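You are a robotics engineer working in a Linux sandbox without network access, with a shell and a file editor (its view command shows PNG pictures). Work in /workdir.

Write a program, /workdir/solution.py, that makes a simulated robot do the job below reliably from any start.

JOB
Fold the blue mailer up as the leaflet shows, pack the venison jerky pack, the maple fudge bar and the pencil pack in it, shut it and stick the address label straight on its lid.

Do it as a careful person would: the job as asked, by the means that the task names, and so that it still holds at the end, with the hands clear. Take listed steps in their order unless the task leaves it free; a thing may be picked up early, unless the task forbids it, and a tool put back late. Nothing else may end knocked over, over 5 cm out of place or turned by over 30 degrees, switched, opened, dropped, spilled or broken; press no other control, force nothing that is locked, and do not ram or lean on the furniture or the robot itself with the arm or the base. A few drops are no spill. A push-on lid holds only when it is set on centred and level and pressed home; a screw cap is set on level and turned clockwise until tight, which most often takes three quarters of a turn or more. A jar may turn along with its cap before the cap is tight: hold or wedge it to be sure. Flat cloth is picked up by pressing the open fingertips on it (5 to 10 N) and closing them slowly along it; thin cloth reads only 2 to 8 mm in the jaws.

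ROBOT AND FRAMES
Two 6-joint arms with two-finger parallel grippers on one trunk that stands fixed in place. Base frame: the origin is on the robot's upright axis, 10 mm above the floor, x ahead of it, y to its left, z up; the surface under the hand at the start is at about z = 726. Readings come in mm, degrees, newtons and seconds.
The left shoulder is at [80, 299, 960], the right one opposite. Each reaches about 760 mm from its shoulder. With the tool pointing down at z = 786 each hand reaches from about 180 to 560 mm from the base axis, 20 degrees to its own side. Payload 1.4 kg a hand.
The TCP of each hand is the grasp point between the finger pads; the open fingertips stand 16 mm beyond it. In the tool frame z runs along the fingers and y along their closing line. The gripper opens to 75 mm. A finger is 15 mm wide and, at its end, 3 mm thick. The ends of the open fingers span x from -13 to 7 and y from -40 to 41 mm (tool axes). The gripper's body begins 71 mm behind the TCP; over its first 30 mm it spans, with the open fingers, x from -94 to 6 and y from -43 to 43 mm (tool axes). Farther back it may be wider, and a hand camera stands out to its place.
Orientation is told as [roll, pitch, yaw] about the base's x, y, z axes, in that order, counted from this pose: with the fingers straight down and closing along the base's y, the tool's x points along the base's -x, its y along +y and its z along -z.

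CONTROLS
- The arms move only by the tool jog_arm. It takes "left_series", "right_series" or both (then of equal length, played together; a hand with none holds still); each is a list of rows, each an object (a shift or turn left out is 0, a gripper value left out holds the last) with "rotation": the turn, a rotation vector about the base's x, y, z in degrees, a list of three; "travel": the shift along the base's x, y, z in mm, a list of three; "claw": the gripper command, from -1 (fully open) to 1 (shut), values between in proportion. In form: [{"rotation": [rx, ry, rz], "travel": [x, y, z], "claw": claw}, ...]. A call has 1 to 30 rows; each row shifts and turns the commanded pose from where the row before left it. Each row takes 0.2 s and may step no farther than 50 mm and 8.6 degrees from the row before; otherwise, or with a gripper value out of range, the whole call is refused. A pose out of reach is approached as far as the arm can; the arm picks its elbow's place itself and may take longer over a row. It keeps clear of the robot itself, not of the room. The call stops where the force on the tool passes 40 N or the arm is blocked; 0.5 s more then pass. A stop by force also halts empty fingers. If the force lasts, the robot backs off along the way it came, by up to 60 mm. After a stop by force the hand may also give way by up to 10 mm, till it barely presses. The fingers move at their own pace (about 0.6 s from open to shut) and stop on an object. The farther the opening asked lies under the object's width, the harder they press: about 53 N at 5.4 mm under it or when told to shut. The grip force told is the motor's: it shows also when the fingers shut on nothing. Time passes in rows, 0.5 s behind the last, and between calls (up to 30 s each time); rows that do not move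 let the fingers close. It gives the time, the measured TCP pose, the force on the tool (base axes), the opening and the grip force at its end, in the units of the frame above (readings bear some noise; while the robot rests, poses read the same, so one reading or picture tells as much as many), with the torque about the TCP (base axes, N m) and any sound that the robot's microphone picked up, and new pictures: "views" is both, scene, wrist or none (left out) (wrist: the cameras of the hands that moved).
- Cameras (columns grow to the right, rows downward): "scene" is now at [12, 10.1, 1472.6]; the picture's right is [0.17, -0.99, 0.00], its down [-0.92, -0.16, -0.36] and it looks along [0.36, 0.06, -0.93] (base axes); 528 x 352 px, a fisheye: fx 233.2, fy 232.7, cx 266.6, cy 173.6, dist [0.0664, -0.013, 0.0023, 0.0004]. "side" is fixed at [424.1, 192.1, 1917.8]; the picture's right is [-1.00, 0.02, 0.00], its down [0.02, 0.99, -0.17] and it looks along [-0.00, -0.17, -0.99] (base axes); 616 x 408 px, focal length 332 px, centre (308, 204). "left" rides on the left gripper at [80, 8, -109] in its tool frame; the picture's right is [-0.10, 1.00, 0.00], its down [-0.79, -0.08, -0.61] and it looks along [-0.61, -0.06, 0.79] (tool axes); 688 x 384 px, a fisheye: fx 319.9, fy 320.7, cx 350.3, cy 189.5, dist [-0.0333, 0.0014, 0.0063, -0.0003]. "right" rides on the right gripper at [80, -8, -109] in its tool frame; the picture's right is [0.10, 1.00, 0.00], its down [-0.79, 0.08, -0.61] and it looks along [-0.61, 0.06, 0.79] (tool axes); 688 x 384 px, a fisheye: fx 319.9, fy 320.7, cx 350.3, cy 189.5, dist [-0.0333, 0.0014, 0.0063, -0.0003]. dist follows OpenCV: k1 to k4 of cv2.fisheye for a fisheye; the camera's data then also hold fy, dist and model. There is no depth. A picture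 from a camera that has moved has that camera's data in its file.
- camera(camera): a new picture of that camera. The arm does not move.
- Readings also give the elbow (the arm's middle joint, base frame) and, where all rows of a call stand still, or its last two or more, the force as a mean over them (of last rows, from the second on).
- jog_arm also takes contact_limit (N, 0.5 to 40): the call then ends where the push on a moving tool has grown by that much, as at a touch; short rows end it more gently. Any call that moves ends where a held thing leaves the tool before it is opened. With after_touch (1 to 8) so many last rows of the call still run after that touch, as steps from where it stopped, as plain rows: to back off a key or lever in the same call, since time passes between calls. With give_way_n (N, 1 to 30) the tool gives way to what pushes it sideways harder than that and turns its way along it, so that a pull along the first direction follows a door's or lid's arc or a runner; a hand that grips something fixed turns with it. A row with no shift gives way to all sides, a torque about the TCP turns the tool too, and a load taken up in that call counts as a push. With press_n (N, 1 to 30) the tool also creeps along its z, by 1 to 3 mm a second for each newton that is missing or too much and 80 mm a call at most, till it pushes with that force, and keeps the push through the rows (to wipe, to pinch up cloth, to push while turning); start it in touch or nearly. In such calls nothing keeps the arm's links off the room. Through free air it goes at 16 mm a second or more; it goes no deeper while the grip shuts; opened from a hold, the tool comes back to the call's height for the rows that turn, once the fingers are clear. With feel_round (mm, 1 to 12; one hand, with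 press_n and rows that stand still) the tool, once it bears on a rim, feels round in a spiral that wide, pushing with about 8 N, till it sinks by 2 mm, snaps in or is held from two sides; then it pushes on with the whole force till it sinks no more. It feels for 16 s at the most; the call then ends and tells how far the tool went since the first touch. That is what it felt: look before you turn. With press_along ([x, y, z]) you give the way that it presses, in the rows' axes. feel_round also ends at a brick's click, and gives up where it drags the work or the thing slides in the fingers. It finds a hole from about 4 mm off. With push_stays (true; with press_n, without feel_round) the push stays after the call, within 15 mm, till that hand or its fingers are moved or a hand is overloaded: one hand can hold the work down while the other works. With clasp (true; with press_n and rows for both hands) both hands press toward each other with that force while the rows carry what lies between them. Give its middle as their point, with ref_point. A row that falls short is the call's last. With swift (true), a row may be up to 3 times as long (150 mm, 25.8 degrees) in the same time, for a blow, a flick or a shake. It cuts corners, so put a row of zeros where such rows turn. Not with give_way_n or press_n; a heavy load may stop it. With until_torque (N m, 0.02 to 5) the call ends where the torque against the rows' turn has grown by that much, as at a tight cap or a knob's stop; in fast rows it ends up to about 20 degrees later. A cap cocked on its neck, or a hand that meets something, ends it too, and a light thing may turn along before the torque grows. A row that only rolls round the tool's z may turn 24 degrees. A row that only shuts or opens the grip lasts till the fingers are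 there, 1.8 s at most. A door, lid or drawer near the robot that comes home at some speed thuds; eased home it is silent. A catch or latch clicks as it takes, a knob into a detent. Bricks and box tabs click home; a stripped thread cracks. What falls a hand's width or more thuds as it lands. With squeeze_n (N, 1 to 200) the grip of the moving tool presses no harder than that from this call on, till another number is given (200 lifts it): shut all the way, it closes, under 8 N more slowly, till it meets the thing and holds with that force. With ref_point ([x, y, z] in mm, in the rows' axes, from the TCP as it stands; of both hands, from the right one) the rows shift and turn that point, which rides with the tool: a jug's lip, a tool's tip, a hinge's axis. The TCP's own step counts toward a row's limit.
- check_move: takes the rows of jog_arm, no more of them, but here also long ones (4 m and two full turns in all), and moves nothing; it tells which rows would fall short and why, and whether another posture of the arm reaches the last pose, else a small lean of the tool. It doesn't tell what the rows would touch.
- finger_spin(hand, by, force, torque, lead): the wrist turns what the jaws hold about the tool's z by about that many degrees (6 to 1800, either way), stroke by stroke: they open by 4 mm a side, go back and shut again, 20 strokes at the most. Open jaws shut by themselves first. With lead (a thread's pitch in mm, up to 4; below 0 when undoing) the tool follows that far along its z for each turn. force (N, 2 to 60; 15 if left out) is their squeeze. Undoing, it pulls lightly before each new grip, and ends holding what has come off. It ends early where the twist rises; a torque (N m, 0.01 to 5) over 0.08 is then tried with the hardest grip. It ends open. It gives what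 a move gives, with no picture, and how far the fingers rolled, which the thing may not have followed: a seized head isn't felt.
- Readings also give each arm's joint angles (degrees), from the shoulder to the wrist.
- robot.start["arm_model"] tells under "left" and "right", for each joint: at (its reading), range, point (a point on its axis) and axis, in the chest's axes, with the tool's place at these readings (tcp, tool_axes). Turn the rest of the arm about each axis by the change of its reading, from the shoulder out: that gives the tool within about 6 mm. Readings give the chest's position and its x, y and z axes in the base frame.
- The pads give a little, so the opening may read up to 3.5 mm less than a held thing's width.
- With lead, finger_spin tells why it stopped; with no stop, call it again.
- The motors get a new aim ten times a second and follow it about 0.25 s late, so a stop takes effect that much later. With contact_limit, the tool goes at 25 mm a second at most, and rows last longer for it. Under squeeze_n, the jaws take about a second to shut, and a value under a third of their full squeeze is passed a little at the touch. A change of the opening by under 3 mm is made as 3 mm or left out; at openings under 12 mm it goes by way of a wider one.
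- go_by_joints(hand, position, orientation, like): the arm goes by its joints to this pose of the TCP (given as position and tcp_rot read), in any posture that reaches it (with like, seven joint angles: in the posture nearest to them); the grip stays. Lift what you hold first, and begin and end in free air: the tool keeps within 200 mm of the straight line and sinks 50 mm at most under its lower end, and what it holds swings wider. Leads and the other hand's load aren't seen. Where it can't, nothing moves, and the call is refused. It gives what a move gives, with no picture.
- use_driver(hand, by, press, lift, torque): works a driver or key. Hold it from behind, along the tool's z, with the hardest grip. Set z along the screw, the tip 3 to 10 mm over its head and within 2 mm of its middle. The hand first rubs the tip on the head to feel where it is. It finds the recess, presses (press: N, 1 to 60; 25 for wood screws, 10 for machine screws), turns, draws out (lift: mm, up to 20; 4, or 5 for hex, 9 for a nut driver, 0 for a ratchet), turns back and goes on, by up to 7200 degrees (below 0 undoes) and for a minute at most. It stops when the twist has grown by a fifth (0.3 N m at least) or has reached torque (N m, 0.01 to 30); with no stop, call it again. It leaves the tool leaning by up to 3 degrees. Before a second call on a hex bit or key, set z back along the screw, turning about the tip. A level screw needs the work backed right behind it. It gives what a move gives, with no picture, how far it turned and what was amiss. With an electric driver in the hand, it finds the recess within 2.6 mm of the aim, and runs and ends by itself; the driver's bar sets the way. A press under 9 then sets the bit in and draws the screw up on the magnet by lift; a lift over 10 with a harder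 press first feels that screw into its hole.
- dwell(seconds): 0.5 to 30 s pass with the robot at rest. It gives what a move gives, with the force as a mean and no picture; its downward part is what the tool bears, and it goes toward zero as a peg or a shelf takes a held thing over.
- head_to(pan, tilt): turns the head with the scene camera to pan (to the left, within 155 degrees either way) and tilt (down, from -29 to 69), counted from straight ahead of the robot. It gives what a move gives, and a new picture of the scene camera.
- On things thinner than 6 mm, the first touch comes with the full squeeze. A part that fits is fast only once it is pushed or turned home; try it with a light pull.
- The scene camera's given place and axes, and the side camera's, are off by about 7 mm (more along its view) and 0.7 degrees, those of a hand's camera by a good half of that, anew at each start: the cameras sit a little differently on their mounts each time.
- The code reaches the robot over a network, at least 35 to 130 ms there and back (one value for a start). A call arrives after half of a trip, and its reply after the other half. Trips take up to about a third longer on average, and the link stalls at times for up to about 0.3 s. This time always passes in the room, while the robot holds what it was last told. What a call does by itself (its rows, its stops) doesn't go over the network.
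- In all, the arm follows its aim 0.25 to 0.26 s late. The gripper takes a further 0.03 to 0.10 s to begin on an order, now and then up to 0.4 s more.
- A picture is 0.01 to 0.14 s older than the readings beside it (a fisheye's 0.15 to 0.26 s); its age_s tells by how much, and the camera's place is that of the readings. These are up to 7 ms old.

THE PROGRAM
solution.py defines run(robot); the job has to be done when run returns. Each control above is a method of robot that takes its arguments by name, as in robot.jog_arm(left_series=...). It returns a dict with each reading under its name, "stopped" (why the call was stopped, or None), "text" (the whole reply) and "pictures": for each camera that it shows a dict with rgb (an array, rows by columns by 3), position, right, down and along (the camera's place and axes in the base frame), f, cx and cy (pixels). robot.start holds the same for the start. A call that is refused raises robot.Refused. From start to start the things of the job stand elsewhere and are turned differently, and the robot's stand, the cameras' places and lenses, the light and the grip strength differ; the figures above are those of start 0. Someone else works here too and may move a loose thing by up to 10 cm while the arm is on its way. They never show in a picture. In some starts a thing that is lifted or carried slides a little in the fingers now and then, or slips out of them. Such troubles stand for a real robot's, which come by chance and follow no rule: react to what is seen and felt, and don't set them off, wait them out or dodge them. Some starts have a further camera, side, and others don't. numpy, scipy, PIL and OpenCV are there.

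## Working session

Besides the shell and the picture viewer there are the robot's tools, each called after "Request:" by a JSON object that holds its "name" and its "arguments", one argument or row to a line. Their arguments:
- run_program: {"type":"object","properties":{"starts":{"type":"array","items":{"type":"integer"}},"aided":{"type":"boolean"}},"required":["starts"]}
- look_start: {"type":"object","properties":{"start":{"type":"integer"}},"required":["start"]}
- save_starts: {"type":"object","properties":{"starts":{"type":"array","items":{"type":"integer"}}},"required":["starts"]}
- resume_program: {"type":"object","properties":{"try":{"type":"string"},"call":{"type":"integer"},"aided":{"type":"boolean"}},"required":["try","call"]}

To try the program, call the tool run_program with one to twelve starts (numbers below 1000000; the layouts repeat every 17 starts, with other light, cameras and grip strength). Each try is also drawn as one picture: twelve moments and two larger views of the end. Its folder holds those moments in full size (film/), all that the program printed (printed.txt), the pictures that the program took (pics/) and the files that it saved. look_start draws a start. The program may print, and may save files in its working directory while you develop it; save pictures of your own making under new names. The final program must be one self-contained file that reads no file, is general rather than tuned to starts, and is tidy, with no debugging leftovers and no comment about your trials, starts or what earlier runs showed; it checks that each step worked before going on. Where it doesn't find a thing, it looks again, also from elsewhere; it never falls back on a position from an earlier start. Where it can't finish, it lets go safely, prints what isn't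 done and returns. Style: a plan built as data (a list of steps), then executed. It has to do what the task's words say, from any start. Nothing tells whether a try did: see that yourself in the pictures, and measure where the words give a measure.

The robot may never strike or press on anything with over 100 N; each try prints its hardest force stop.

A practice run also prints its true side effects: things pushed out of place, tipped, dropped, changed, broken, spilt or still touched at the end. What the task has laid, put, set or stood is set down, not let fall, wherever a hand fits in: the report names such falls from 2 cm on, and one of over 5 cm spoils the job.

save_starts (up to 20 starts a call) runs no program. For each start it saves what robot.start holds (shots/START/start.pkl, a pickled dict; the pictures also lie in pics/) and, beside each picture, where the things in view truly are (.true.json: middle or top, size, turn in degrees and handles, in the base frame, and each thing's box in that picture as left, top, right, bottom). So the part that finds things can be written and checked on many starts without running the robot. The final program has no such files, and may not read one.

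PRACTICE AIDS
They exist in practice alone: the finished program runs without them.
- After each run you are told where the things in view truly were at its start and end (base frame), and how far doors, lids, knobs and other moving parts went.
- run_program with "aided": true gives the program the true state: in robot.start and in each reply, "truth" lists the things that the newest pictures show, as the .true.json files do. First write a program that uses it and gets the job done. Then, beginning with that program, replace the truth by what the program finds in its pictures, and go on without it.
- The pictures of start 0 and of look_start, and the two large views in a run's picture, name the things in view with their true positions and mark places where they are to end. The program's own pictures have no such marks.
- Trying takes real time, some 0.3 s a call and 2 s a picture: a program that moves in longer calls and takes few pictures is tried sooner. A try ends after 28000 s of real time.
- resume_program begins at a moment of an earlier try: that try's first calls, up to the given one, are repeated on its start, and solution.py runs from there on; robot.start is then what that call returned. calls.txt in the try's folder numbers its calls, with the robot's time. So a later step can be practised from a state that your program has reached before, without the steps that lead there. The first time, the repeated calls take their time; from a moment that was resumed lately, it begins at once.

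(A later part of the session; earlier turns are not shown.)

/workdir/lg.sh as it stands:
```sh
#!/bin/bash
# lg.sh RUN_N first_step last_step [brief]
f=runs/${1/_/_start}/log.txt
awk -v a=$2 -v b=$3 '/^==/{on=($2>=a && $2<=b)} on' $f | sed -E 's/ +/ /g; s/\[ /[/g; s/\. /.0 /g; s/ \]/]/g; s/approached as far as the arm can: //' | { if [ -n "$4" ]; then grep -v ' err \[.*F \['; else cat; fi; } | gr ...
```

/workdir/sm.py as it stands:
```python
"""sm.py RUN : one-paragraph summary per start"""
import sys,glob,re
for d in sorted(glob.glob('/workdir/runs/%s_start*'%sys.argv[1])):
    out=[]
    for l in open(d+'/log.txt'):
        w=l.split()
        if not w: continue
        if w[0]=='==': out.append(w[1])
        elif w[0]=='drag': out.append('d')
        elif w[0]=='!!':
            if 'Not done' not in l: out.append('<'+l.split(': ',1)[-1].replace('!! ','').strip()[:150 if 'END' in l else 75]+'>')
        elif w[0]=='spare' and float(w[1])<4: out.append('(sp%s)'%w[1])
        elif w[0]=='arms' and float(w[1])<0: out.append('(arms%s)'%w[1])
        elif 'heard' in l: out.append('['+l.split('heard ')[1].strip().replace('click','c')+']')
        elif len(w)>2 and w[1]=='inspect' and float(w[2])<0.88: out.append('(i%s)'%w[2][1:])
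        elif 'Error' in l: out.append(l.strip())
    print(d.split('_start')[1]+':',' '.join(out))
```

Request:
{"name": "run_program", "arguments": {
  "starts": [0,1,3,5],
  "aided": true
}}

```text
start 0: the program ran to its end; ended at 805 s after 396 calls; force stops 1, the hardest at 45 N; side effects: none; picture: runs/071_start0/film.png
truly, at the start (base frame, mm): blue mailer middle [344.0, 66.0, 727.0], turned -126.0 degrees; venison jerky pack middle [338.0, 408.0, 737.0], turned -72.0 degrees; blue mailer inside top [347.0, 64.0, 728.0], turned -126.0 degrees; maple fudge bar middle [415.0, 430.0, 737.0], turned -74.0 degrees; pencil pack middle [492.0, 452.0, 737.0], turned -76.0 degrees; address label middle [300.0, -380.0, 801.0], turned -94.0 degrees; blue mailer left front ear middle [338.0, 220.0, 727.0], turned to -0.0 degrees (shut 90.0, open 0.0); blue mailer right outer wall middle [265.0, -43.0, 727.0], turned to -0.0 degrees (shut 90.0, open 0.0); blue mailer right wall top middle [241.0, -75.0, 727.0], turned to 0.0 degrees (shut 90.0, open 0.0); blue mailer right front ear middle [196.0, 23.0, 727.0], turned to -0.0 degrees (shut 90.0, open 0.0); blue mailer left wall top middle [446.0, 208.0, 727.0], turned to 0.0 degrees (shut 90.0, open 0.0); blue mailer left outer wall middle [422.0, 176.0, 727.0], turned to -0.0 degrees (shut 90.0, open 0.0); blue mailer right inner wall middle [218.0, -107.0, 727.0], turned to 0.0 degrees (shut 90.0, open 0.0); blue mailer right back ear middle [349.0, -87.0, 727.0], turned to 0.0 degrees (shut 90.0, open 0.0); blue mailer left inner wall middle [469.0, 240.0, 727.0], turned to 0.0 degrees (shut 90.0, open 0.0); treat tray middle [415.0, 430.0, 730.0], turned -74.0 degrees
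truly, at the end (base frame, mm): blue mailer middle [415.0, 50.0, 766.0], turned -129.0 degrees; venison jerky pack middle [338.0, 408.0, 737.0], turned -72.0 degrees; blue mailer inside top [419.0, 47.0, 764.0], turned -129.0 degrees; maple fudge bar middle [415.0, 430.0, 737.0], turned -74.0 degrees; pencil pack middle [492.0, 452.0, 737.0], turned -76.0 degrees; address label middle [300.0, -380.0, 801.0], turned -94.0 degrees; treat tray middle [415.0, 430.0, 730.0], turned -74.0 degrees; blue mailer right inner wall middle [281.0, -117.0, 766.0], turned to -0.0 degrees (shut 90.0, open 0.0); blue mailer right front ear middle [349.0, -23.0, 826.0], turned to 82.6 degrees (shut 90.0, open 0.0); blue mailer right wall top middle [306.0, -87.0, 766.0], turned to 0.2 degrees (shut 90.0, open 0.0); blue mailer left front ear middle [476.0, 139.0, 826.0], turned to 63.3 degrees (shut 90.0, open 0.0); label feeder middle [340.0, -383.0, 763.0], turned -94.0 degrees; blue mailer right back ear middle [417.0, -76.0, 754.0], turned to 85.7 degrees (shut 90.0, open 0.0); blue mailer right lid wing middle [480.0, -149.0, 727.0], turned to -0.5 degrees (shut 90.0, open 0.0); blue mailer right outer wall middle [331.0, -55.0, 766.0], turned to 0.1 degrees (shut 90.0, open 0.0); blue mailer left wall top middle [538.0, 155.0, 799.0], turned to 38.4 degrees (shut 90.0, open 0.0)
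truly, parts that move: blue mailer left front ear turns from 90 (shut) to 0 (open) degrees: -0 at the start, -72.2 to 143.8 on the way, 63.3 at the end; blue mailer right outer wall turns from 90 (shut) to 0 (open) degrees: -0 at the start, -0.1 to 3.3 on the way, 0.1 at the end; blue mailer right wall top turns from 90 (shut) to 0 (open) degrees: 0 at the start, 0 to 0.2 on the way, 0.2 at the end; blue mailer right front ear turns from 90 (shut) to 0 (open) degrees: -0 at the start, -72.2 to 143.2 on the way, 82.6 at the end; blue mailer left wall top turns from 90 (shut) to 0 (open) degrees: 0 at the start, 0 to 77.8 on the way, 38.4 at the end; blue mailer left outer wall turns from 90 (shut) to 0 (open) degrees: -0 at the start, -0 to 90.3 on the way, 34.8 at the end; blue mailer right inner wall turns from 90 (shut) to 0 (open) degrees: 0 at the start, 0 to 0 on the way, -0 at the end; blue mailer right back ear turns from 90 (shut) to 0 (open) degrees: 0 at the start, 0 to 147.1 on the way, 85.7 at the end
fold the back wall and the left wall: stopped in row 8 (left hand): the force on the tool passed its limit at 45 N (the readings are from after the stop); the commanded pose is now the measured one
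fold the back wall and the left wall: the mailer does not look as it should
fold the back wall and the left wall: the mailer does not look as it should
fold the back wall and the left wall: the mailer does not look as it should
fold the back wall and the left wall: the mailer does not look as it should
fold the back wall and the left wall: the mailer does not look as it should
fold the back wall and the left wall: the mailer does not look as it should
fold the back wall and the left wall: the mailer does not look as it should
fold the back wall and the left wall: the mailer does not look as it should
fold the back wall and the left wall: the mailer does not look as it should
fold the back wall and the left wall: the mailer does not look as it should
fold the back wall and the left wall: the mailer does not look as it should
fold the back wall and the left wall: the mailer does not look as it should
fold the back wall and the left wall: the mailer does not look as it should
fold the back wall and the left wall: the mailer does not look as it should
fold the back wall and the left wall: the mailer does not look as it should
fold the back wall and the left wall: the mailer does not look as it should
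fold the back wall and the left wall: the mailer does not look as it should
Not done: fold the back wall and the left wall
Not done: click the left wall's two tabs home
Not done: fold the right wall
Not done: click the right wall's two tabs home
Not done: pack the venison jerky pack
Not done: pack the maple fudge bar
Not done: pack the pencil pack
Not done: lead the lid's wings into the box
Not done: crease the tuck flap
Not done: tuck the flap in
Not done: press the lid shut
Not done: stick the address label on the lid
Not done: leave the lid shut

start 1: the program ran to its end; ended at 301 s after 169 calls; force stops 0; side effects: none; picture: runs/071_start1/film.png
truly, at the start (base frame, mm): blue mailer middle [377.0, -14.0, 732.0], turned -138.0 degrees; venison jerky pack middle [362.0, 382.0, 743.0], turned -142.0 degrees; blue mailer inside top [380.0, -17.0, 734.0], turned -138.0 degrees; maple fudge bar middle [410.0, 317.0, 743.0], turned -144.0 degrees; pencil pack middle [457.0, 253.0, 743.0], turned -146.0 degrees; address label middle [345.0, -442.0, 806.0], turned -89.0 degrees; label feeder middle [386.0, -442.0, 768.0], turned -89.0 degrees; treat tray middle [410.0, 317.0, 735.0], turned -144.0 degrees; blue mailer left front ear middle [404.0, 137.0, 732.0], turned to -0.0 degrees (shut 90.0, open 0.0); blue mailer front wall middle [313.0, 56.0, 732.0], turned to 0.0 degrees (shut 90.0, open 0.0); blue mailer right lid wing middle [420.0, -231.0, 732.0], turned to 0.0 degrees (shut 90.0, open 0.0); blue mailer left outer wall middle [477.0, 76.0, 732.0], turned to -0.0 degrees (shut 90.0, open 0.0); blue mailer left wall top middle [507.0, 103.0, 732.0], turned to 0.0 degrees (shut 90.0, open 0.0); blue mailer left inner wall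 middle [536.0, 130.0, 732.0], turned to 0.0 degrees (shut 90.0, open 0.0); blue mailer right back ear middle [351.0, -166.0, 732.0], turned to 0.0 degrees (shut 90.0, open 0.0); blue mailer right front ear middle [224.0, -26.0, 732.0], turned to -0.0 degrees (shut 90.0, open 0.0)
truly, at the end (base frame, mm): blue mailer middle [383.0, -111.0, 732.0], turned -88.0 degrees; venison jerky pack middle [362.0, 382.0, 743.0], turned -142.0 degrees; blue mailer inside top [387.0, -111.0, 734.0], turned -88.0 degrees; maple fudge bar middle [410.0, 317.0, 743.0], turned -144.0 degrees; pencil pack middle [457.0, 253.0, 743.0], turned -146.0 degrees; address label middle [345.0, -442.0, 806.0], turned -89.0 degrees; label feeder middle [386.0, -442.0, 768.0], turned -89.0 degrees; blue mailer right inner wall middle [392.0, -325.0, 732.0], turned to -0.0 degrees (shut 90.0, open 0.0); blue mailer left inner wall middle [375.0, 103.0, 732.0], turned to -0.0 degrees (shut 90.0, open 0.0); blue mailer right wall top middle [390.0, -286.0, 732.0], turned to 0.1 degrees (shut 90.0, open 0.0); blue mailer left wall top middle [376.0, 63.0, 732.0], turned to 0.1 degrees (shut 90.0, open 0.0); blue mailer right outer wall middle [388.0, -246.0, 732.0], turned to 0.0 degrees (shut 90.0, open 0.0); blue mailer right front ear middle [295.0, -236.0, 743.0], turned to 0.0 degrees (shut 90.0, open 0.0); blue mailer left outer wall middle [378.0, 24.0, 732.0], turned to 0.0 degrees (shut 90.0, open 0.0); treat tray middle [410.0, 317.0, 735.0], turned -144.0 degrees; blue mailer left front ear middle [286.0, 6.0, 743.0], turned to 0.0 degrees (shut 90.0, open 0.0)
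truly, parts that move: blue mailer left front ear turns from 90 (shut) to 0 (open) degrees: -0 at the start, -0 to -0 on the way, 0 at the end; blue mailer front wall turns from 90 (shut) to 0 (open) degrees: 0 at the start, 0 to 37.2 on the way, 16.7 at the end; blue mailer right lid wing turns from 90 (shut) to 0 (open) degrees: 0 at the start, 0 to 0 on the way, 0 at the end; blue mailer left outer wall turns from 90 (shut) to 0 (open) degrees: -0 at the start, -0 to -0 on the way, 0 at the end; blue mailer left wall top turns from 90 (shut) to 0 (open) degrees: 0 at the start, 0 to 0.1 on the way, 0.1 at the end; blue mailer left inner wall turns from 90 (shut) to 0 (open) degrees: 0 at the start, 0 to 0 on the way, -0 at the end; blue mailer right back ear turns from 90 (shut) to 0 (open) degrees: 0 at the start, 0 to 0 on the way, 0 at the end; blue mailer right front ear turns from 90 (shut) to 0 (open) degrees: -0 at the start, -0 to -0 on the way, 0 at the end

start 3: the program ran to its end; ended at 259 s after 139 calls; force stops 0; side effects: none; picture: runs/071_start3/film.png
truly, at the start (base frame, mm): blue mailer middle [375.0, 26.0, 737.0], turned -102.0 degrees; venison jerky pack middle [339.0, 407.0, 747.0], turned -55.0 degrees; blue mailer inside top [379.0, 25.0, 738.0], turned -102.0 degrees; maple fudge bar middle [406.0, 450.0, 747.0], turned -57.0 degrees; pencil pack middle [473.0, 494.0, 747.0], turned -59.0 degrees; address label middle [373.0, -387.0, 810.0], turned -59.0 degrees; blue mailer front wall middle [282.0, 47.0, 737.0], turned to 0.0 degrees (shut 90.0, open 0.0); blue mailer right front ear middle [257.0, -72.0, 737.0], turned to -0.0 degrees (shut 90.0, open 0.0); blue mailer right outer wall middle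 [346.0, -106.0, 737.0], turned to -0.0 degrees (shut 90.0, open 0.0); blue mailer left front ear middle [309.0, 165.0, 737.0], turned to -0.0 degrees (shut 90.0, open 0.0); blue mailer right wall top middle [337.0, -144.0, 737.0], turned to 0.0 degrees (shut 90.0, open 0.0); blue mailer left outer wall middle [404.0, 158.0, 737.0], turned to -0.0 degrees (shut 90.0, open 0.0); blue mailer back wall middle [468.0, 6.0, 737.0], turned to -0.0 degrees (shut 90.0, open 0.0); blue mailer right inner wall middle [329.0, -183.0, 737.0], turned to 0.0 degrees (shut 90.0, open 0.0); blue mailer right back ear middle [441.0, -113.0, 737.0], turned to 0.0 degrees (shut 90.0, open 0.0); blue mailer left inner wall middle [421.0, 235.0, 737.0], turned to 0.0 degrees (shut 90.0, open 0.0)
truly, at the end (base frame, mm): blue mailer middle [407.0, 2.0, 737.0], turned -82.0 degrees; venison jerky pack middle [339.0, 407.0, 747.0], turned -55.0 degrees; blue mailer inside top [411.0, 2.0, 738.0], turned -82.0 degrees; maple fudge bar middle [406.0, 450.0, 747.0], turned -57.0 degrees; pencil pack middle [473.0, 494.0, 747.0], turned -59.0 degrees; address label middle [373.0, -387.0, 810.0], turned -59.0 degrees; label feeder middle [407.0, -365.0, 773.0], turned -59.0 degrees; blue mailer left inner wall middle [379.0, 214.0, 737.0], turned to -0.0 degrees (shut 90.0, open 0.0); blue mailer right inner wall middle [435.0, -210.0, 737.0], turned to -0.0 degrees (shut 90.0, open 0.0); blue mailer left wall top middle [384.0, 175.0, 737.0], turned to 0.1 degrees (shut 90.0, open 0.0); blue mailer right wall top middle [430.0, -172.0, 737.0], turned to 0.1 degrees (shut 90.0, open 0.0); blue mailer right front ear middle [331.0, -131.0, 747.0], turned to 0.0 degrees (shut 90.0, open 0.0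); blue mailer left outer wall middle [389.0, 136.0, 737.0], turned to 0.0 degrees (shut 90.0, open 0.0); blue mailer right outer wall middle [424.0, -132.0, 737.0], turned to 0.0 degrees (shut 90.0, open 0.0); blue mailer left front ear middle [299.0, 110.0, 747.0], turned to 0.0 degrees (shut 90.0, open 0.0); treat tray middle [406.0, 450.0, 740.0], turned -57.0 degrees
truly, parts that move: blue mailer front wall turns from 90 (shut) to 0 (open) degrees: 0 at the start, 0 to 36.7 on the way, 16.7 at the end; blue mailer right front ear turns from 90 (shut) to 0 (open) degrees: -0 at the start, -0 to -0 on the way, 0 at the end; blue mailer right outer wall turns from 90 (shut) to 0 (open) degrees: -0 at the start, -0 to -0 on the way, 0 at the end; blue mailer left front ear turns from 90 (shut) to 0 (open) degrees: -0 at the start, -0 to -0 on the way, 0 at the end; blue mailer right wall top turns from 90 (shut) to 0 (open) degrees: 0 at the start, 0 to 0.1 on the way, 0.1 at the end; blue mailer left outer wall turns from 90 (shut) to 0 (open) degrees: -0 at the start, -0 to -0 on the way, 0 at the end; blue mailer back wall turns from 90 (shut) to 0 (open) degrees: -0 at the start, -0 to -0 on the way, 0 at the end; blue mailer right inner wall turns from 90 (shut) to 0 (open) degrees: 0 at the start, 0 to 0 on the way, -0 at the end

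start 5: the program ran to its end; ended at 1022 s after 507 calls; force stops 0; side effects: none; picture: runs/071_start5/film.png
truly, at the start (base frame, mm): blue mailer middle [339.0, -25.0, 742.0], turned -73.0 degrees; venison jerky pack middle [483.0, 369.0, 752.0], turned -4.0 degrees; blue mailer inside top [343.0, -23.0, 743.0], turned -73.0 degrees; maple fudge bar middle [492.0, 448.0, 752.0], turned -6.0 degrees; pencil pack middle [500.0, 528.0, 752.0], turned -8.0 degrees; address label middle [428.0, -342.0, 815.0], turned -65.0 degrees; blue mailer front wall middle [248.0, -52.0, 742.0], turned to 0.0 degrees (shut 90.0, open 0.0); blue mailer right front ear middle [284.0, -168.0, 742.0], turned to -0.0 degrees (shut 90.0, open 0.0); blue mailer left front ear middle [213.0, 64.0, 742.0], turned to -0.0 degrees (shut 90.0, open 0.0); blue mailer right outer wall middle [378.0, -154.0, 742.0], turned to -0.0 degrees (shut 90.0, open 0.0); blue mailer left outer wall middle [299.0, 104.0, 742.0], turned to -0.0 degrees (shut 90.0, open 0.0); blue mailer back wall middle [430.0, 3.0, 742.0], turned to -0.0 degrees (shut 90.0, open 0.0); blue mailer right wall top middle [390.0, -192.0, 742.0], turned to 0.0 degrees (shut 90.0, open 0.0); blue mailer right back ear middle [464.0, -113.0, 742.0], turned to 0.0 degrees (shut 90.0, open 0.0); blue mailer left wall top middle [288.0, 143.0, 742.0], turned to 0.0 degrees (shut 90.0, open 0.0); blue mailer right inner wall middle [401.0, -229.0, 742.0], turned to 0.0 degrees (shut 90.0, open 0.0)
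truly, at the end (base frame, mm): blue mailer middle [454.0, -20.0, 742.0], turned -88.0 degrees; venison jerky pack middle [462.0, -20.0, 751.0], turned -88.0 degrees; maple fudge bar middle [461.0, -20.0, 767.0], turned -88.0 degrees; pencil pack middle [459.0, -21.0, 783.0], turned -88.0 degrees; address label middle [458.0, -46.0, 814.0], turned -87.0 degrees; label feeder middle [465.0, -325.0, 778.0], turned -65.0 degrees; blue mailer left wall top middle [450.0, 75.0, 815.0], turned to 84.1 degrees (shut 90.0, open 0.0); blue mailer right wall top middle [458.0, -115.0, 815.0], turned to 93.3 degrees (shut 90.0, open 0.0); blue mailer left front ear middle [417.0, 73.0, 777.0], turned to 89.5 degrees (shut 90.0, open 0.0); blue mailer right front ear middle [425.0, -117.0, 777.0], turned to 89.5 degrees (shut 90.0, open 0.0); blue mailer left outer wall middle [450.0, 78.0, 779.0], turned to 89.7 degrees (shut 90.0, open 0.0); blue mailer right outer wall middle [458.0, -119.0, 779.0], turned to 89.6 degrees (shut 90.0, open 0.0); blue mailer left lid wing middle [452.0, 67.0, 785.0], turned to 89.2 degrees (shut 90.0, open 0.0); blue mailer left inner wall middle [450.0, 71.0, 780.0], turned to 95.3 degrees (shut 90.0, open 0.0); blue mailer right lid wing middle [459.0, -107.0, 785.0], turned to 89.2 degrees (shut 90.0, open 0.0); blue mailer right inner wall middle [458.0, -112.0, 778.0], turned to 86.1 degrees (shut 90.0, open 0.0)
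truly, parts that move: blue mailer front wall turns from 90 (shut) to 0 (open) degrees: 0 at the start, 0 to 158.6 on the way, 89.4 at the end; blue mailer right front ear turns from 90 (shut) to 0 (open) degrees: -0 at the start, -69.3 to 143.1 on the way, 89.5 at the end; blue mailer left front ear turns from 90 (shut) to 0 (open) degrees: -0 at the start, -69.3 to 143.5 on the way, 89.5 at the end; blue mailer right outer wall turns from 90 (shut) to 0 (open) degrees: -0 at the start, -0 to 90.3 on the way, 89.6 at the end; blue mailer left outer wall turns from 90 (shut) to 0 (open) degrees: -0 at the start, -0 to 90.3 on the way, 89.7 at the end; blue mailer back wall turns from 90 (shut) to 0 (open) degrees: -0 at the start, -0.1 to 92.3 on the way, 90.9 at the end; blue mailer right wall top turns from 90 (shut) to 0 (open) degrees: 0 at the start, 0 to 99.2 on the way, 93.3 at the end; blue mailer right back ear turns from 90 (shut) to 0 (open) degrees: 0 at the start, 0 to 146 on the way, 89.5 at the end
```

```bash
cd /workdir; python3 sm.py 071; ./lg.sh 071_3 2 2 | head -40
```

```text
0: 0 1 d 2 d 2 3 4 d 5 6 7 8 9 d <stopped in row 8 (left hand): the force on the tool passed its limit at 45 > <the mailer does not look as it should> <the mailer does not look as it should> <the mailer does not look as it should> <the mailer does not look as it should> <the mailer does not look as it should> <the mailer does not look as it should> <the mailer does not look as it should> <the mailer does not look as it should> <the mailer does not look as it should> <the mailer does not look as it should> <the mailer does not look as it should> <the mailer does not look as it should> <the mailer does not look as it should> <the mailer does not look as it should> <the mailer does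 not look as it should> <the mailer does not look as it should> <the mailer does not look as it should> <END t805 clicks 0 ven[-229, -285, -29] y57 t0 map[-295, -239, -29] y55 t0 pen[-360, -193, -29] y53 t0 add[406, 181, 35] y35 t0 lfe=63 row=0 rwt=0 rfe=>
1: 0 1 d 2 d d 2 2 2 <halt>
3: 0 1 2 d 2 2 2 <halt>
5: 0 1 d 2 2 2 3 4 d 5 6 7 8 9 d [c, c] 11 d [c, c] 13 (i.86) 14 (i.86) 14 (i.86) 15 (i.86) 16 d (i.85) 17 18 20 (i.82) <END t1022 clicks 4 ven[0, 7, 9] y0 t0 map[0, 6, 25] y0 t0 pen[1, 4, 41] y0 t0 add[26, 3, 72] y1 t2 lwt=84 liw=95>
== 2 fold the front wall up call 76 t125
 drag to [399.5 13.1 734.3] -88
 80 peek [370.7 26.4 734.3 -102.7] err [-1.3 -0.6 -1.7 -0.7] fit 0.88
 81 t135 l [-148.9 -1.0 6.5] err [1.1 -1.0 -1.5] F [0.2 -4.5 1.9] g 0.0
 81 t135 r [150.4 -0.7 7.4] err [0.4 -0.7 -0.6] F [1.7 -0.8 0.8] g 0.0
 82 blue[391, 10, 737] y-92 t0
 82 t140 l [-134.5 -5.9 2.3] err [1.7 -0.1 -5.7] F [-0.4 -3.0 1.9] g 0.0
 82 t140 r [152.0 77.3 1.0] err [0.2 -0.8 -7.0] F [-0.7 4.8 8.6] g 0.0
 83 t141 l [-134.7 -5.2 46.2] err [1.5 0.6 -6.8] F [-0.0 1.9 -3.3] g 0.0
 83 t141 r [150.2 78.2 41.2] err [-1.7 0.1 -11.8] F [-0.5 0.2 -2.1] g 0.0
 91 inspect 0.97 [389.8 9.6 734.3 -91.7] err [-1.2 -0.4 -1.7 0.3] fit 0.99
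 spare 35 lying 48
 95 peek [389.7 9.2 734.3 -91.8] err [-1.3 -0.8 -1.7 0.2] fit 0.92
 96 t160 l [-71.0 42.4 -1.0] err [-1.0 -2.6 -4.0] F [-2.4 -0.6 27.1] g 0.0
 97 blue[396, 7, 737] y-89 t0 fw=16
 97 t164 r [55.5 -59.8 59.3] err [0.5 0.2 0.8] F [2.0 -4.0 0.5] g 74.8
 99 t172 r [57.8 4.8 17.1] err [2.8 7.8 -3.1] F [1.4 -2.4 1.3] g 74.8
 100 t174 r [53.8 -75.3 109.4] err [-1.2 -0.3 -0.6] F [0.2 1.8 -2.1] g 74.8
 101 t176 l [-69.5 44.9 83.1] err [0.5 -0.1 0.1] F [0.3 1.7 -2.1] g 0.0
 107 inspect 0.97 [394.5 6.5 734.3 -88.8] err [-1.5 -0.5 -1.7 0.2] fit 0.99
== 2 fold the front wall up call 107 t183
 spare 43 lying 47
 111 peek [394.4 6.2 734.3 -88.9] err [-1.6 -0.8 -1.7 0.1] fit 0.91
 112 t198 l [-70.2 41.2 -0.9] err [-0.2 -3.8 -3.9] F [-2.4 2.4 26.9] g 0.0
 113 blue[402, 4, 737] y-85 t0
 113 t202 r [56.1 -60.1 58.2] err [1.1 -0.1 -0.3] F [2.0 -4.0 0.7] g 75.0
 115 t210 r [57.1 4.4 15.9] err [2.1 7.4 -4.3] F [2.0 -3.5 1.8] g 75.0
 116 t212 r [52.8 -74.4 111.6] err [-2.2 0.6 1.6] F [-0.4 1.1 -2.3] g 75.0
 117 t214 l [-68.8 44.5 83.4] err [1.2 -0.5 0.4] F [0.3 0.3 -2.6] g 0.0
 123 inspect 0.97 [400.0 3.7 734.3 -85.6] err [-2.0 -0.3 -1.7 -0.6] fit 0.98
== 2 fold the front wall up call 123 t221
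 spare 51 lying 44
 127 peek [399.8 3.3 734.3 -85.7] err [-2.2 -0.7 -1.7 -0.7] fit 0.91
 128 t236 l [-69.3 43.4 -1.1] err [0.7 -1.6 -4.1] F [-0.5 2.0 28.0] g 0.0
 129 blue[407, 2, 737] y-82 t0
 129 t240 r [55.4 -60.0 58.0] err [0.4 -0.0 -0.5] F [1.5 -4.0 -0.3] g 74.5
 131 t248 r [56.4 6.0 16.9] err [1.4 9.0 -3.3] F [0.3 -4.1 0.6] g 74.5
 132 t250 r [52.3 -74.1 110.4] err [-2.7 0.9 0.4] F [0.8 -1.5 -1.2] g 74.5
 133 t252 l [-68.8 45.1 83.5] err [1.2 0.1 0.5] F [0.8 0.8 -2.4] g 0.0
 139 inspect 0.97 [405.4 1.0 734.3 -82.5] err [-1.6 -1.0 -1.7 -0.5] fit 0.98
```

```bash
cd /workdir; ./lg.sh 061_4 1 2 | grep -v "drag\|peek\|inspect\|spare" | tail -22 | cut -c1-110; echo; ./lg.sh 071_5 1 2 | grep "fw=\|==\|blue" | cut -c1-110; echo;  ./lg.sh 071_0 9 9 | grep -v "does not look" | head -48 | cut -c1-150
```

```text
 68 t106 r [151.0 -0.5 8.2] err [1.0 -0.5 0.2] F [0.4 -0.5 2.3] g 0.0
 69 blue[377, -8, 743] y-90 t0
 69 t112 l [-97.5 -37.5 1.6] err [3.5 -1.6 -6.4] F [-0.2 -4.0 3.6] g 0.0
 69 t112 r [192.7 -66.2 0.6] err [-4.2 5.0 -7.4] F [1.1 -1.3 7.1] g 0.0
 70 t113 l [-101.7 -36.2 44.4] err [-0.7 -0.2 -8.6] F [0.2 0.2 -1.9] g 0.0
 70 t113 r [196.5 -70.1 42.8] err [-0.4 1.0 -10.2] F [-0.1 0.7 -1.7] g 0.0
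 80 t126 r [56.6 -62.2 1.6] err [1.6 -1.2 -0.9] F [-2.0 -2.1 22.8] g 74.8
 81 t128 r [55.9 -58.6 2.1] err [0.9 0.4 -0.4] F [-0.9 -3.8 24.6] g 69.6
 82 fw=37
 82 t134 r [57.7 -59.2 2.4] err [2.7 -0.2 -0.1] F [-0.1 -1.5 19.6] g 69.3
 83 fw=14
 83 t137 r [56.2 -64.8 52.5] err [1.2 0.2 -0.0] F [0.4 0.6 -2.0] g 75.1
== 2 fold the front wall up call 88 t141
 93 t150 l [-34.9 43.6 0.3] err [0.1 -1.4 -2.7] F [-2.9 -1.7 30.2] g 0.0
 94 fw=73
 94 t153 r [57.7 -78.3 61.0] err [2.7 -18.3 2.5] F [2.0 -7.0 2.6] g 75.1
 95 fw=160 rfe=-73 lfe=-73
 96 t161 r [54.3 -2.9 23.1] err [-0.7 0.1 2.9] F [2.2 -1.4 11.7] g 75.1
 97 fw=92 rfe=-40 lfe=-40
 97 t163 r [54.1 -74.0 109.5] err [-0.9 1.0 -0.5] F [-0.2 1.1 -2.3] g 75.1
 98 blue[378, -8, 743] y-90 t0
 98 t165 l [-33.7 43.8 82.8] err [1.3 -1.2 -0.2] F [-0.6 0.6 -3.1] g 0.0

== 1 lift the front wall's edge call 64 t100
 70 blue[356, 9, 742] y-85 t0
 83 blue[354, 9, 742] y-85 t0 fw=4
 84 fw=36
 85 fw=13
== 2 fold the front wall up call 91 t151
 97 blue[361, 6, 742] y-82 t0 fw=16
 101 blue[361, 5, 742] y-82 t0
== 2 fold the front wall up call 107 t184
 113 blue[368, 3, 742] y-78 t0
== 2 fold the front wall up call 123 t223
 129 blue[373, 1, 742] y-75 t0 fw=62
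 130 rfe=-69 lfe=-69 fw=158
 132 fw=92 rfe=-37 lfe=-37

== 9 fold the back wall and the left wall call 249 t486
 drag to [382.4 68.0 724.0] -111
 253 peek [374.7 55.5 724.0 -85.4] err [-3.3 1.5 -2.0 0.6] fit 0.91
 254 t496 l [-150.9 -1.4 6.4] err [-0.9 -1.4 -1.6] F [-1.1 -2.1 2.4] g 0.0
 254 t496 r [150.4 -1.7 7.6] err [0.4 -1.7 -0.4] F [1.6 -2.1 2.1] g 0.0
 255 blue[380, 73, 727] y-109 t0
 255 t501 l [-146.0 82.3 0.6] err [-2.5 -0.5 -7.4] F [0.2 4.5 7.8] g 0.0
 255 t501 r [114.0 -64.2 2.3] err [-3.6 0.7 -5.7] F [-0.8 -2.8 4.0] g 0.0
 256 t502 l [-145.7 80.3 41.0] err [-2.2 -2.4 -12.0] F [0.5 -1.0 -1.4] g 0.0
 256 t502 r [117.1 -66.1 45.9] err [-0.6 -1.3 -7.1] F [0.2 -0.0 -2.7] g 0.0
 264 inspect 0.97 [377.6 75.2 724.0 -108.7] err [-2.4 2.2 -2.0 0.3] fit 0.97
 spare 6 lying 8
 266 peek [377.3 75.6 724.0 -108.6] err [-2.7 2.6 -2.0 0.4] fit 0.94
 267 t517 l [-93.9 96.0 31.2] err [1.1 1.2 0.8] F [-0.5 -7.5 0.4] g 34.0
 268 lbe=90
 268 t518 l [-94.3 97.6 31.4] err [0.7 2.8 1.0] F [-1.2 -4.6 1.0] g 2.0
 269 t519 l [-94.3 97.6 31.4] err [0.7 2.8 1.0] F [-0.1 -4.8 0.3] g 2.0
 270 blue[383, 72, 727] y-109 t0 bw=56
 270 t522 l [-93.9 56.0 48.8] err [1.1 1.0 1.4] F [-0.4 -1.1 5.3] g 2.0
 272 peek [379.4 74.0 724.0 -108.0] err [-3.6 2.0 -2.0 1.0] fit 0.91
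 273 t528 r [96.5 56.0 48.6] err [1.5 1.0 1.2] F [-0.2 -0.4 1.3] g 34.0
 274 rbe=90
 274 t529 r [96.1 56.2 47.4] err [1.1 1.3 0.1] F [1.4 -1.5 -0.2] g 2.0
 275 t530 r [96.1 56.3 47.4] err [1.1 1.3 0.1] F [0.9 -1.1 0.5] g 2.0
 276 lbe=85
 276 t533 l [-95.9 39.0 101.8] err [-0.9 0.5 -0.5] F [-0.1 -1.9 -1.3] g 30.0
 277 blue[392, 71, 727] y-114 t0 rbe=84 bw=92 l=-5
 277 t535 r [97.0 26.9 36.9] err [2.0 -1.3 1.2] F [0.5 -0.3 4.2] g 2.0
 279 blue[392, 73, 753] y-113 t21 row=3 bw=72
 279 t541 r [98.2 25.8 78.8] err [3.2 -2.4 -1.9] F [-3.9 0.6 -1.8] g 2.0
 280 blue[393, 58, 727] y-112 t0 rbe=89 liw=6 row=0 lwt=7 bw=88 low=5
 280 t544 l [-234.7 -3.5 15.4] err [-5.7 0.5 -2.6] F [-3.4 0.6 -0.7] g 0.0
 280 t544 r [105.0 36.0 38.2] err [10.0 4.0 -0.5] F [7.3 -1.2 10.9] g 2.2
 282 peek [388.2 60.2 724.0 -111.8] err [-4.8 2.2 -2.0 0.2] l 1/-5 lwt 1/7 liw 1/6 rbe 83/89 fit 0.94
 283 blue[399, 61, 727] y-115 t0 rbe=86 liw=11 lwt=14 lfe=90
 283 t549 l [-84.5 -2.9 128.6] err [-2.1 1.1 0.1] F [-3.5 4.3 -1.0] g 0.0
 284 liw=16 lwt=23 low=90
 284 t552 l [-73.2 -2.6 121.0] err [-1.2 1.4 1.5] F [-1.6 -0.6 2.3] g 0.0
 285 blue[399, 62, 727] y-115 t0 liw=4 lwt=11 lfe=87 low=69 lbe=88
 285 t558 l [-99.8 -3.0 94.1] err [-6.1 1.0 1.6] F [-6.1 -2.6 12.2] g 74.5
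 286 blue[402, 54, 727] y-115 t0 liw=12 lwt=36 lfe=84 low=39 lbe=85
 286 t560 l [-117.6 6.1 63.2] err [-37.3 10.1 -6.0] F [-13.4 -7.0 13.5] g 75.0
 287 blue[401, 49, 727] y-116 t0 lbe=88
 287 t561 r [99.1 33.0 36.3] err [4.1 4.2 0.1] F [-0.8 3.1 13.8] g 2.0
 288 blue[406, 44, 728] y-118 t0 liw=2 lwt=78 lfe=78 low=45 ['stopped in row 8 (left hand): the force on the tool passed its limit at 45 N (the readin
 288 t563 l [-121.5 20.1 55.8] err [0.0 0.0 0.] F [1.9 -6.6 12.0] g 45.0
!! fold the back wall and the left wall: stopped in row 8 (left hand): the force on the tool passed its limit at 45 N (the readings are from after the
 289 blue[405, 44, 727] y-118 t0 liw=8 lwt=62 lfe=83 low=41
```

```bash
cd /workdir; ./lg.sh 071_0 9 9 | grep -v "does not look" | sed -n 49,68p | cut -c1-170; echo; ./lg.sh 071_5 9 9 | grep "=" | tail -22 | cut -c1-120
```

```text
 289 t565 l [-119.2 20.1 52.1] err [2.3 -0.1 -3.7] F [-0.8 -0.4 2.5] g 57.5
 290 blue[414, 48, 727] y-123 t0 rbe=81 liw=4 lfe=61 lwt=38 bw=92 low=32
 290 t567 l [-247.6 441.5 790.9] err [5.7 -9.6 -7.8] F [1.1 3.0 -1.2] g 57.5
 291 blue[414, 48, 741] y-123 t13 rbe=86 lfe=63 low=34 bw=41
 291 t568 r [98.9 42.3 45.2] err [3.9 13.5 9.0] F [-3.8 0.8 -1.9] g 14.0
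 292 blue[415, 50, 766] y-129 t41 fw=73
 292 t571 r [56.4 403.2 872.3] err [9.0 12.5 13.1] F [0.1 0.5 -1.7] g 14.0
 293 t572 r [103.2 56.4 148.4] err [4.3 14.1 13.2] F [-3.5 0.0 -1.2] g 26.0
 294 t574 r [65.0 368.6 929.6] err [8.4 11.3 12.2] F [1.0 0.8 -2.4] g 26.0
 300 t582 r [280.4 -18.1 200.1] err [10.4 11.9 10.1] F [-0.6 4.0 0.3] g 0.0
 300 inspect 1.00 [443.8 27.9 724.0 -128.1] err [28.8 -22.1 -41.0 0.9] bw -7/41 l 1/-5 lfe 90/63 low 99/35 lwt 90/38 liw 90/4 rbe 76/86 fit 0.23
 306 t597 r [278.6 -20.7 200.1] err [8.6 9.3 10.1] F [-0.1 5.2 1.5] g 0.0
 306 inspect 1.00 [457.6 15.9 724.0 -128.6] err [42.6 -34.1 -41.0 0.4] bw -12/41 l 1/-5 lfe 90/63 lbe 84/88 low 97/35 lwt 90/38 liw 90/4 rfe 79/83 rbe 76/86 fit
 307 lbe=85
 312 t611 r [277.8 -21.4 200.7] err [7.8 8.6 10.7] F [-0.5 2.1 -0.6] g 0.0
 312 inspect 1.00 [452.4 10.5 724.0 -128.5] err [37.4 -39.5 -41.0 0.5] fw 95/73 bw -13/41 l 2/-5 lfe 82/63 low 61/35 lwt 1/38 rfe 75/83 rbe 66/86 fit 0.34
 318 t625 r [276.5 -20.0 200.9] err [6.5 10.0 10.9] F [-0.9 -0.6 -1.5] g 0.0
 318 inspect 1.00 [451.0 10.1 724.0 -128.3] err [36.0 -39.9 -41.0 0.7] fw 95/73 bw -13/41 l 2/-5 lfe 82/63 lbe 81/85 low 61/35 lwt 1/38 rfe 75/83 rbe 62/86 fit 
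 324 t639 r [277.4 -20.3 201.6] err [7.4 9.7 11.6] F [-0.4 0.8 -1.0] g 0.0
 324 inspect 1.00 [402.9 59.1 724.0 -128.3] err [-12.1 9.1 -41.0 0.7] fw 86/73 bw -1/41 l 1/-5 lfe 82/63 low 78/35 lwt 1/38 liw 1/4 fit 0.44

== 9 fold the back wall and the left wall call 248 t496
 267 lbe=90
 269 blue[372, -10, 742] y-91 t0 bw=57
 273 rbe=90
 275 lbe=85
 276 blue[376, -10, 742] y-93 t0 rbe=88 l=-8 bw=92
 279 blue[379, -6, 769] y-93 t22 row=4 bw=71 l=-2
 280 blue[381, -22, 742] y-93 t0 rbe=91 liw=6 row=0 lwt=6 bw=88 low=5
 283 blue[380, -20, 742] y-94 t0 liw=10 lwt=12 llw=-1 low=89
 284 liw=16 lwt=18 lfe=90
 285 lwt=33 liw=18 lbe=90
 286 lwt=62
 287 blue[381, -22, 742] y-95 t1 rbe=88 llw=-3
 288 blue[380, -22, 742] y-96 t0 liw=90 lwt=70
 289 blue[379, -23, 743] y-95 t0 liw=108 lwt=72
 290 blue[379, -23, 742] y-96 t0 liw=94 lwt=85 heard click, click
 291 blue[380, -21, 742] y-96 t0 rbe=85
 292 bw=91 fw=88
```

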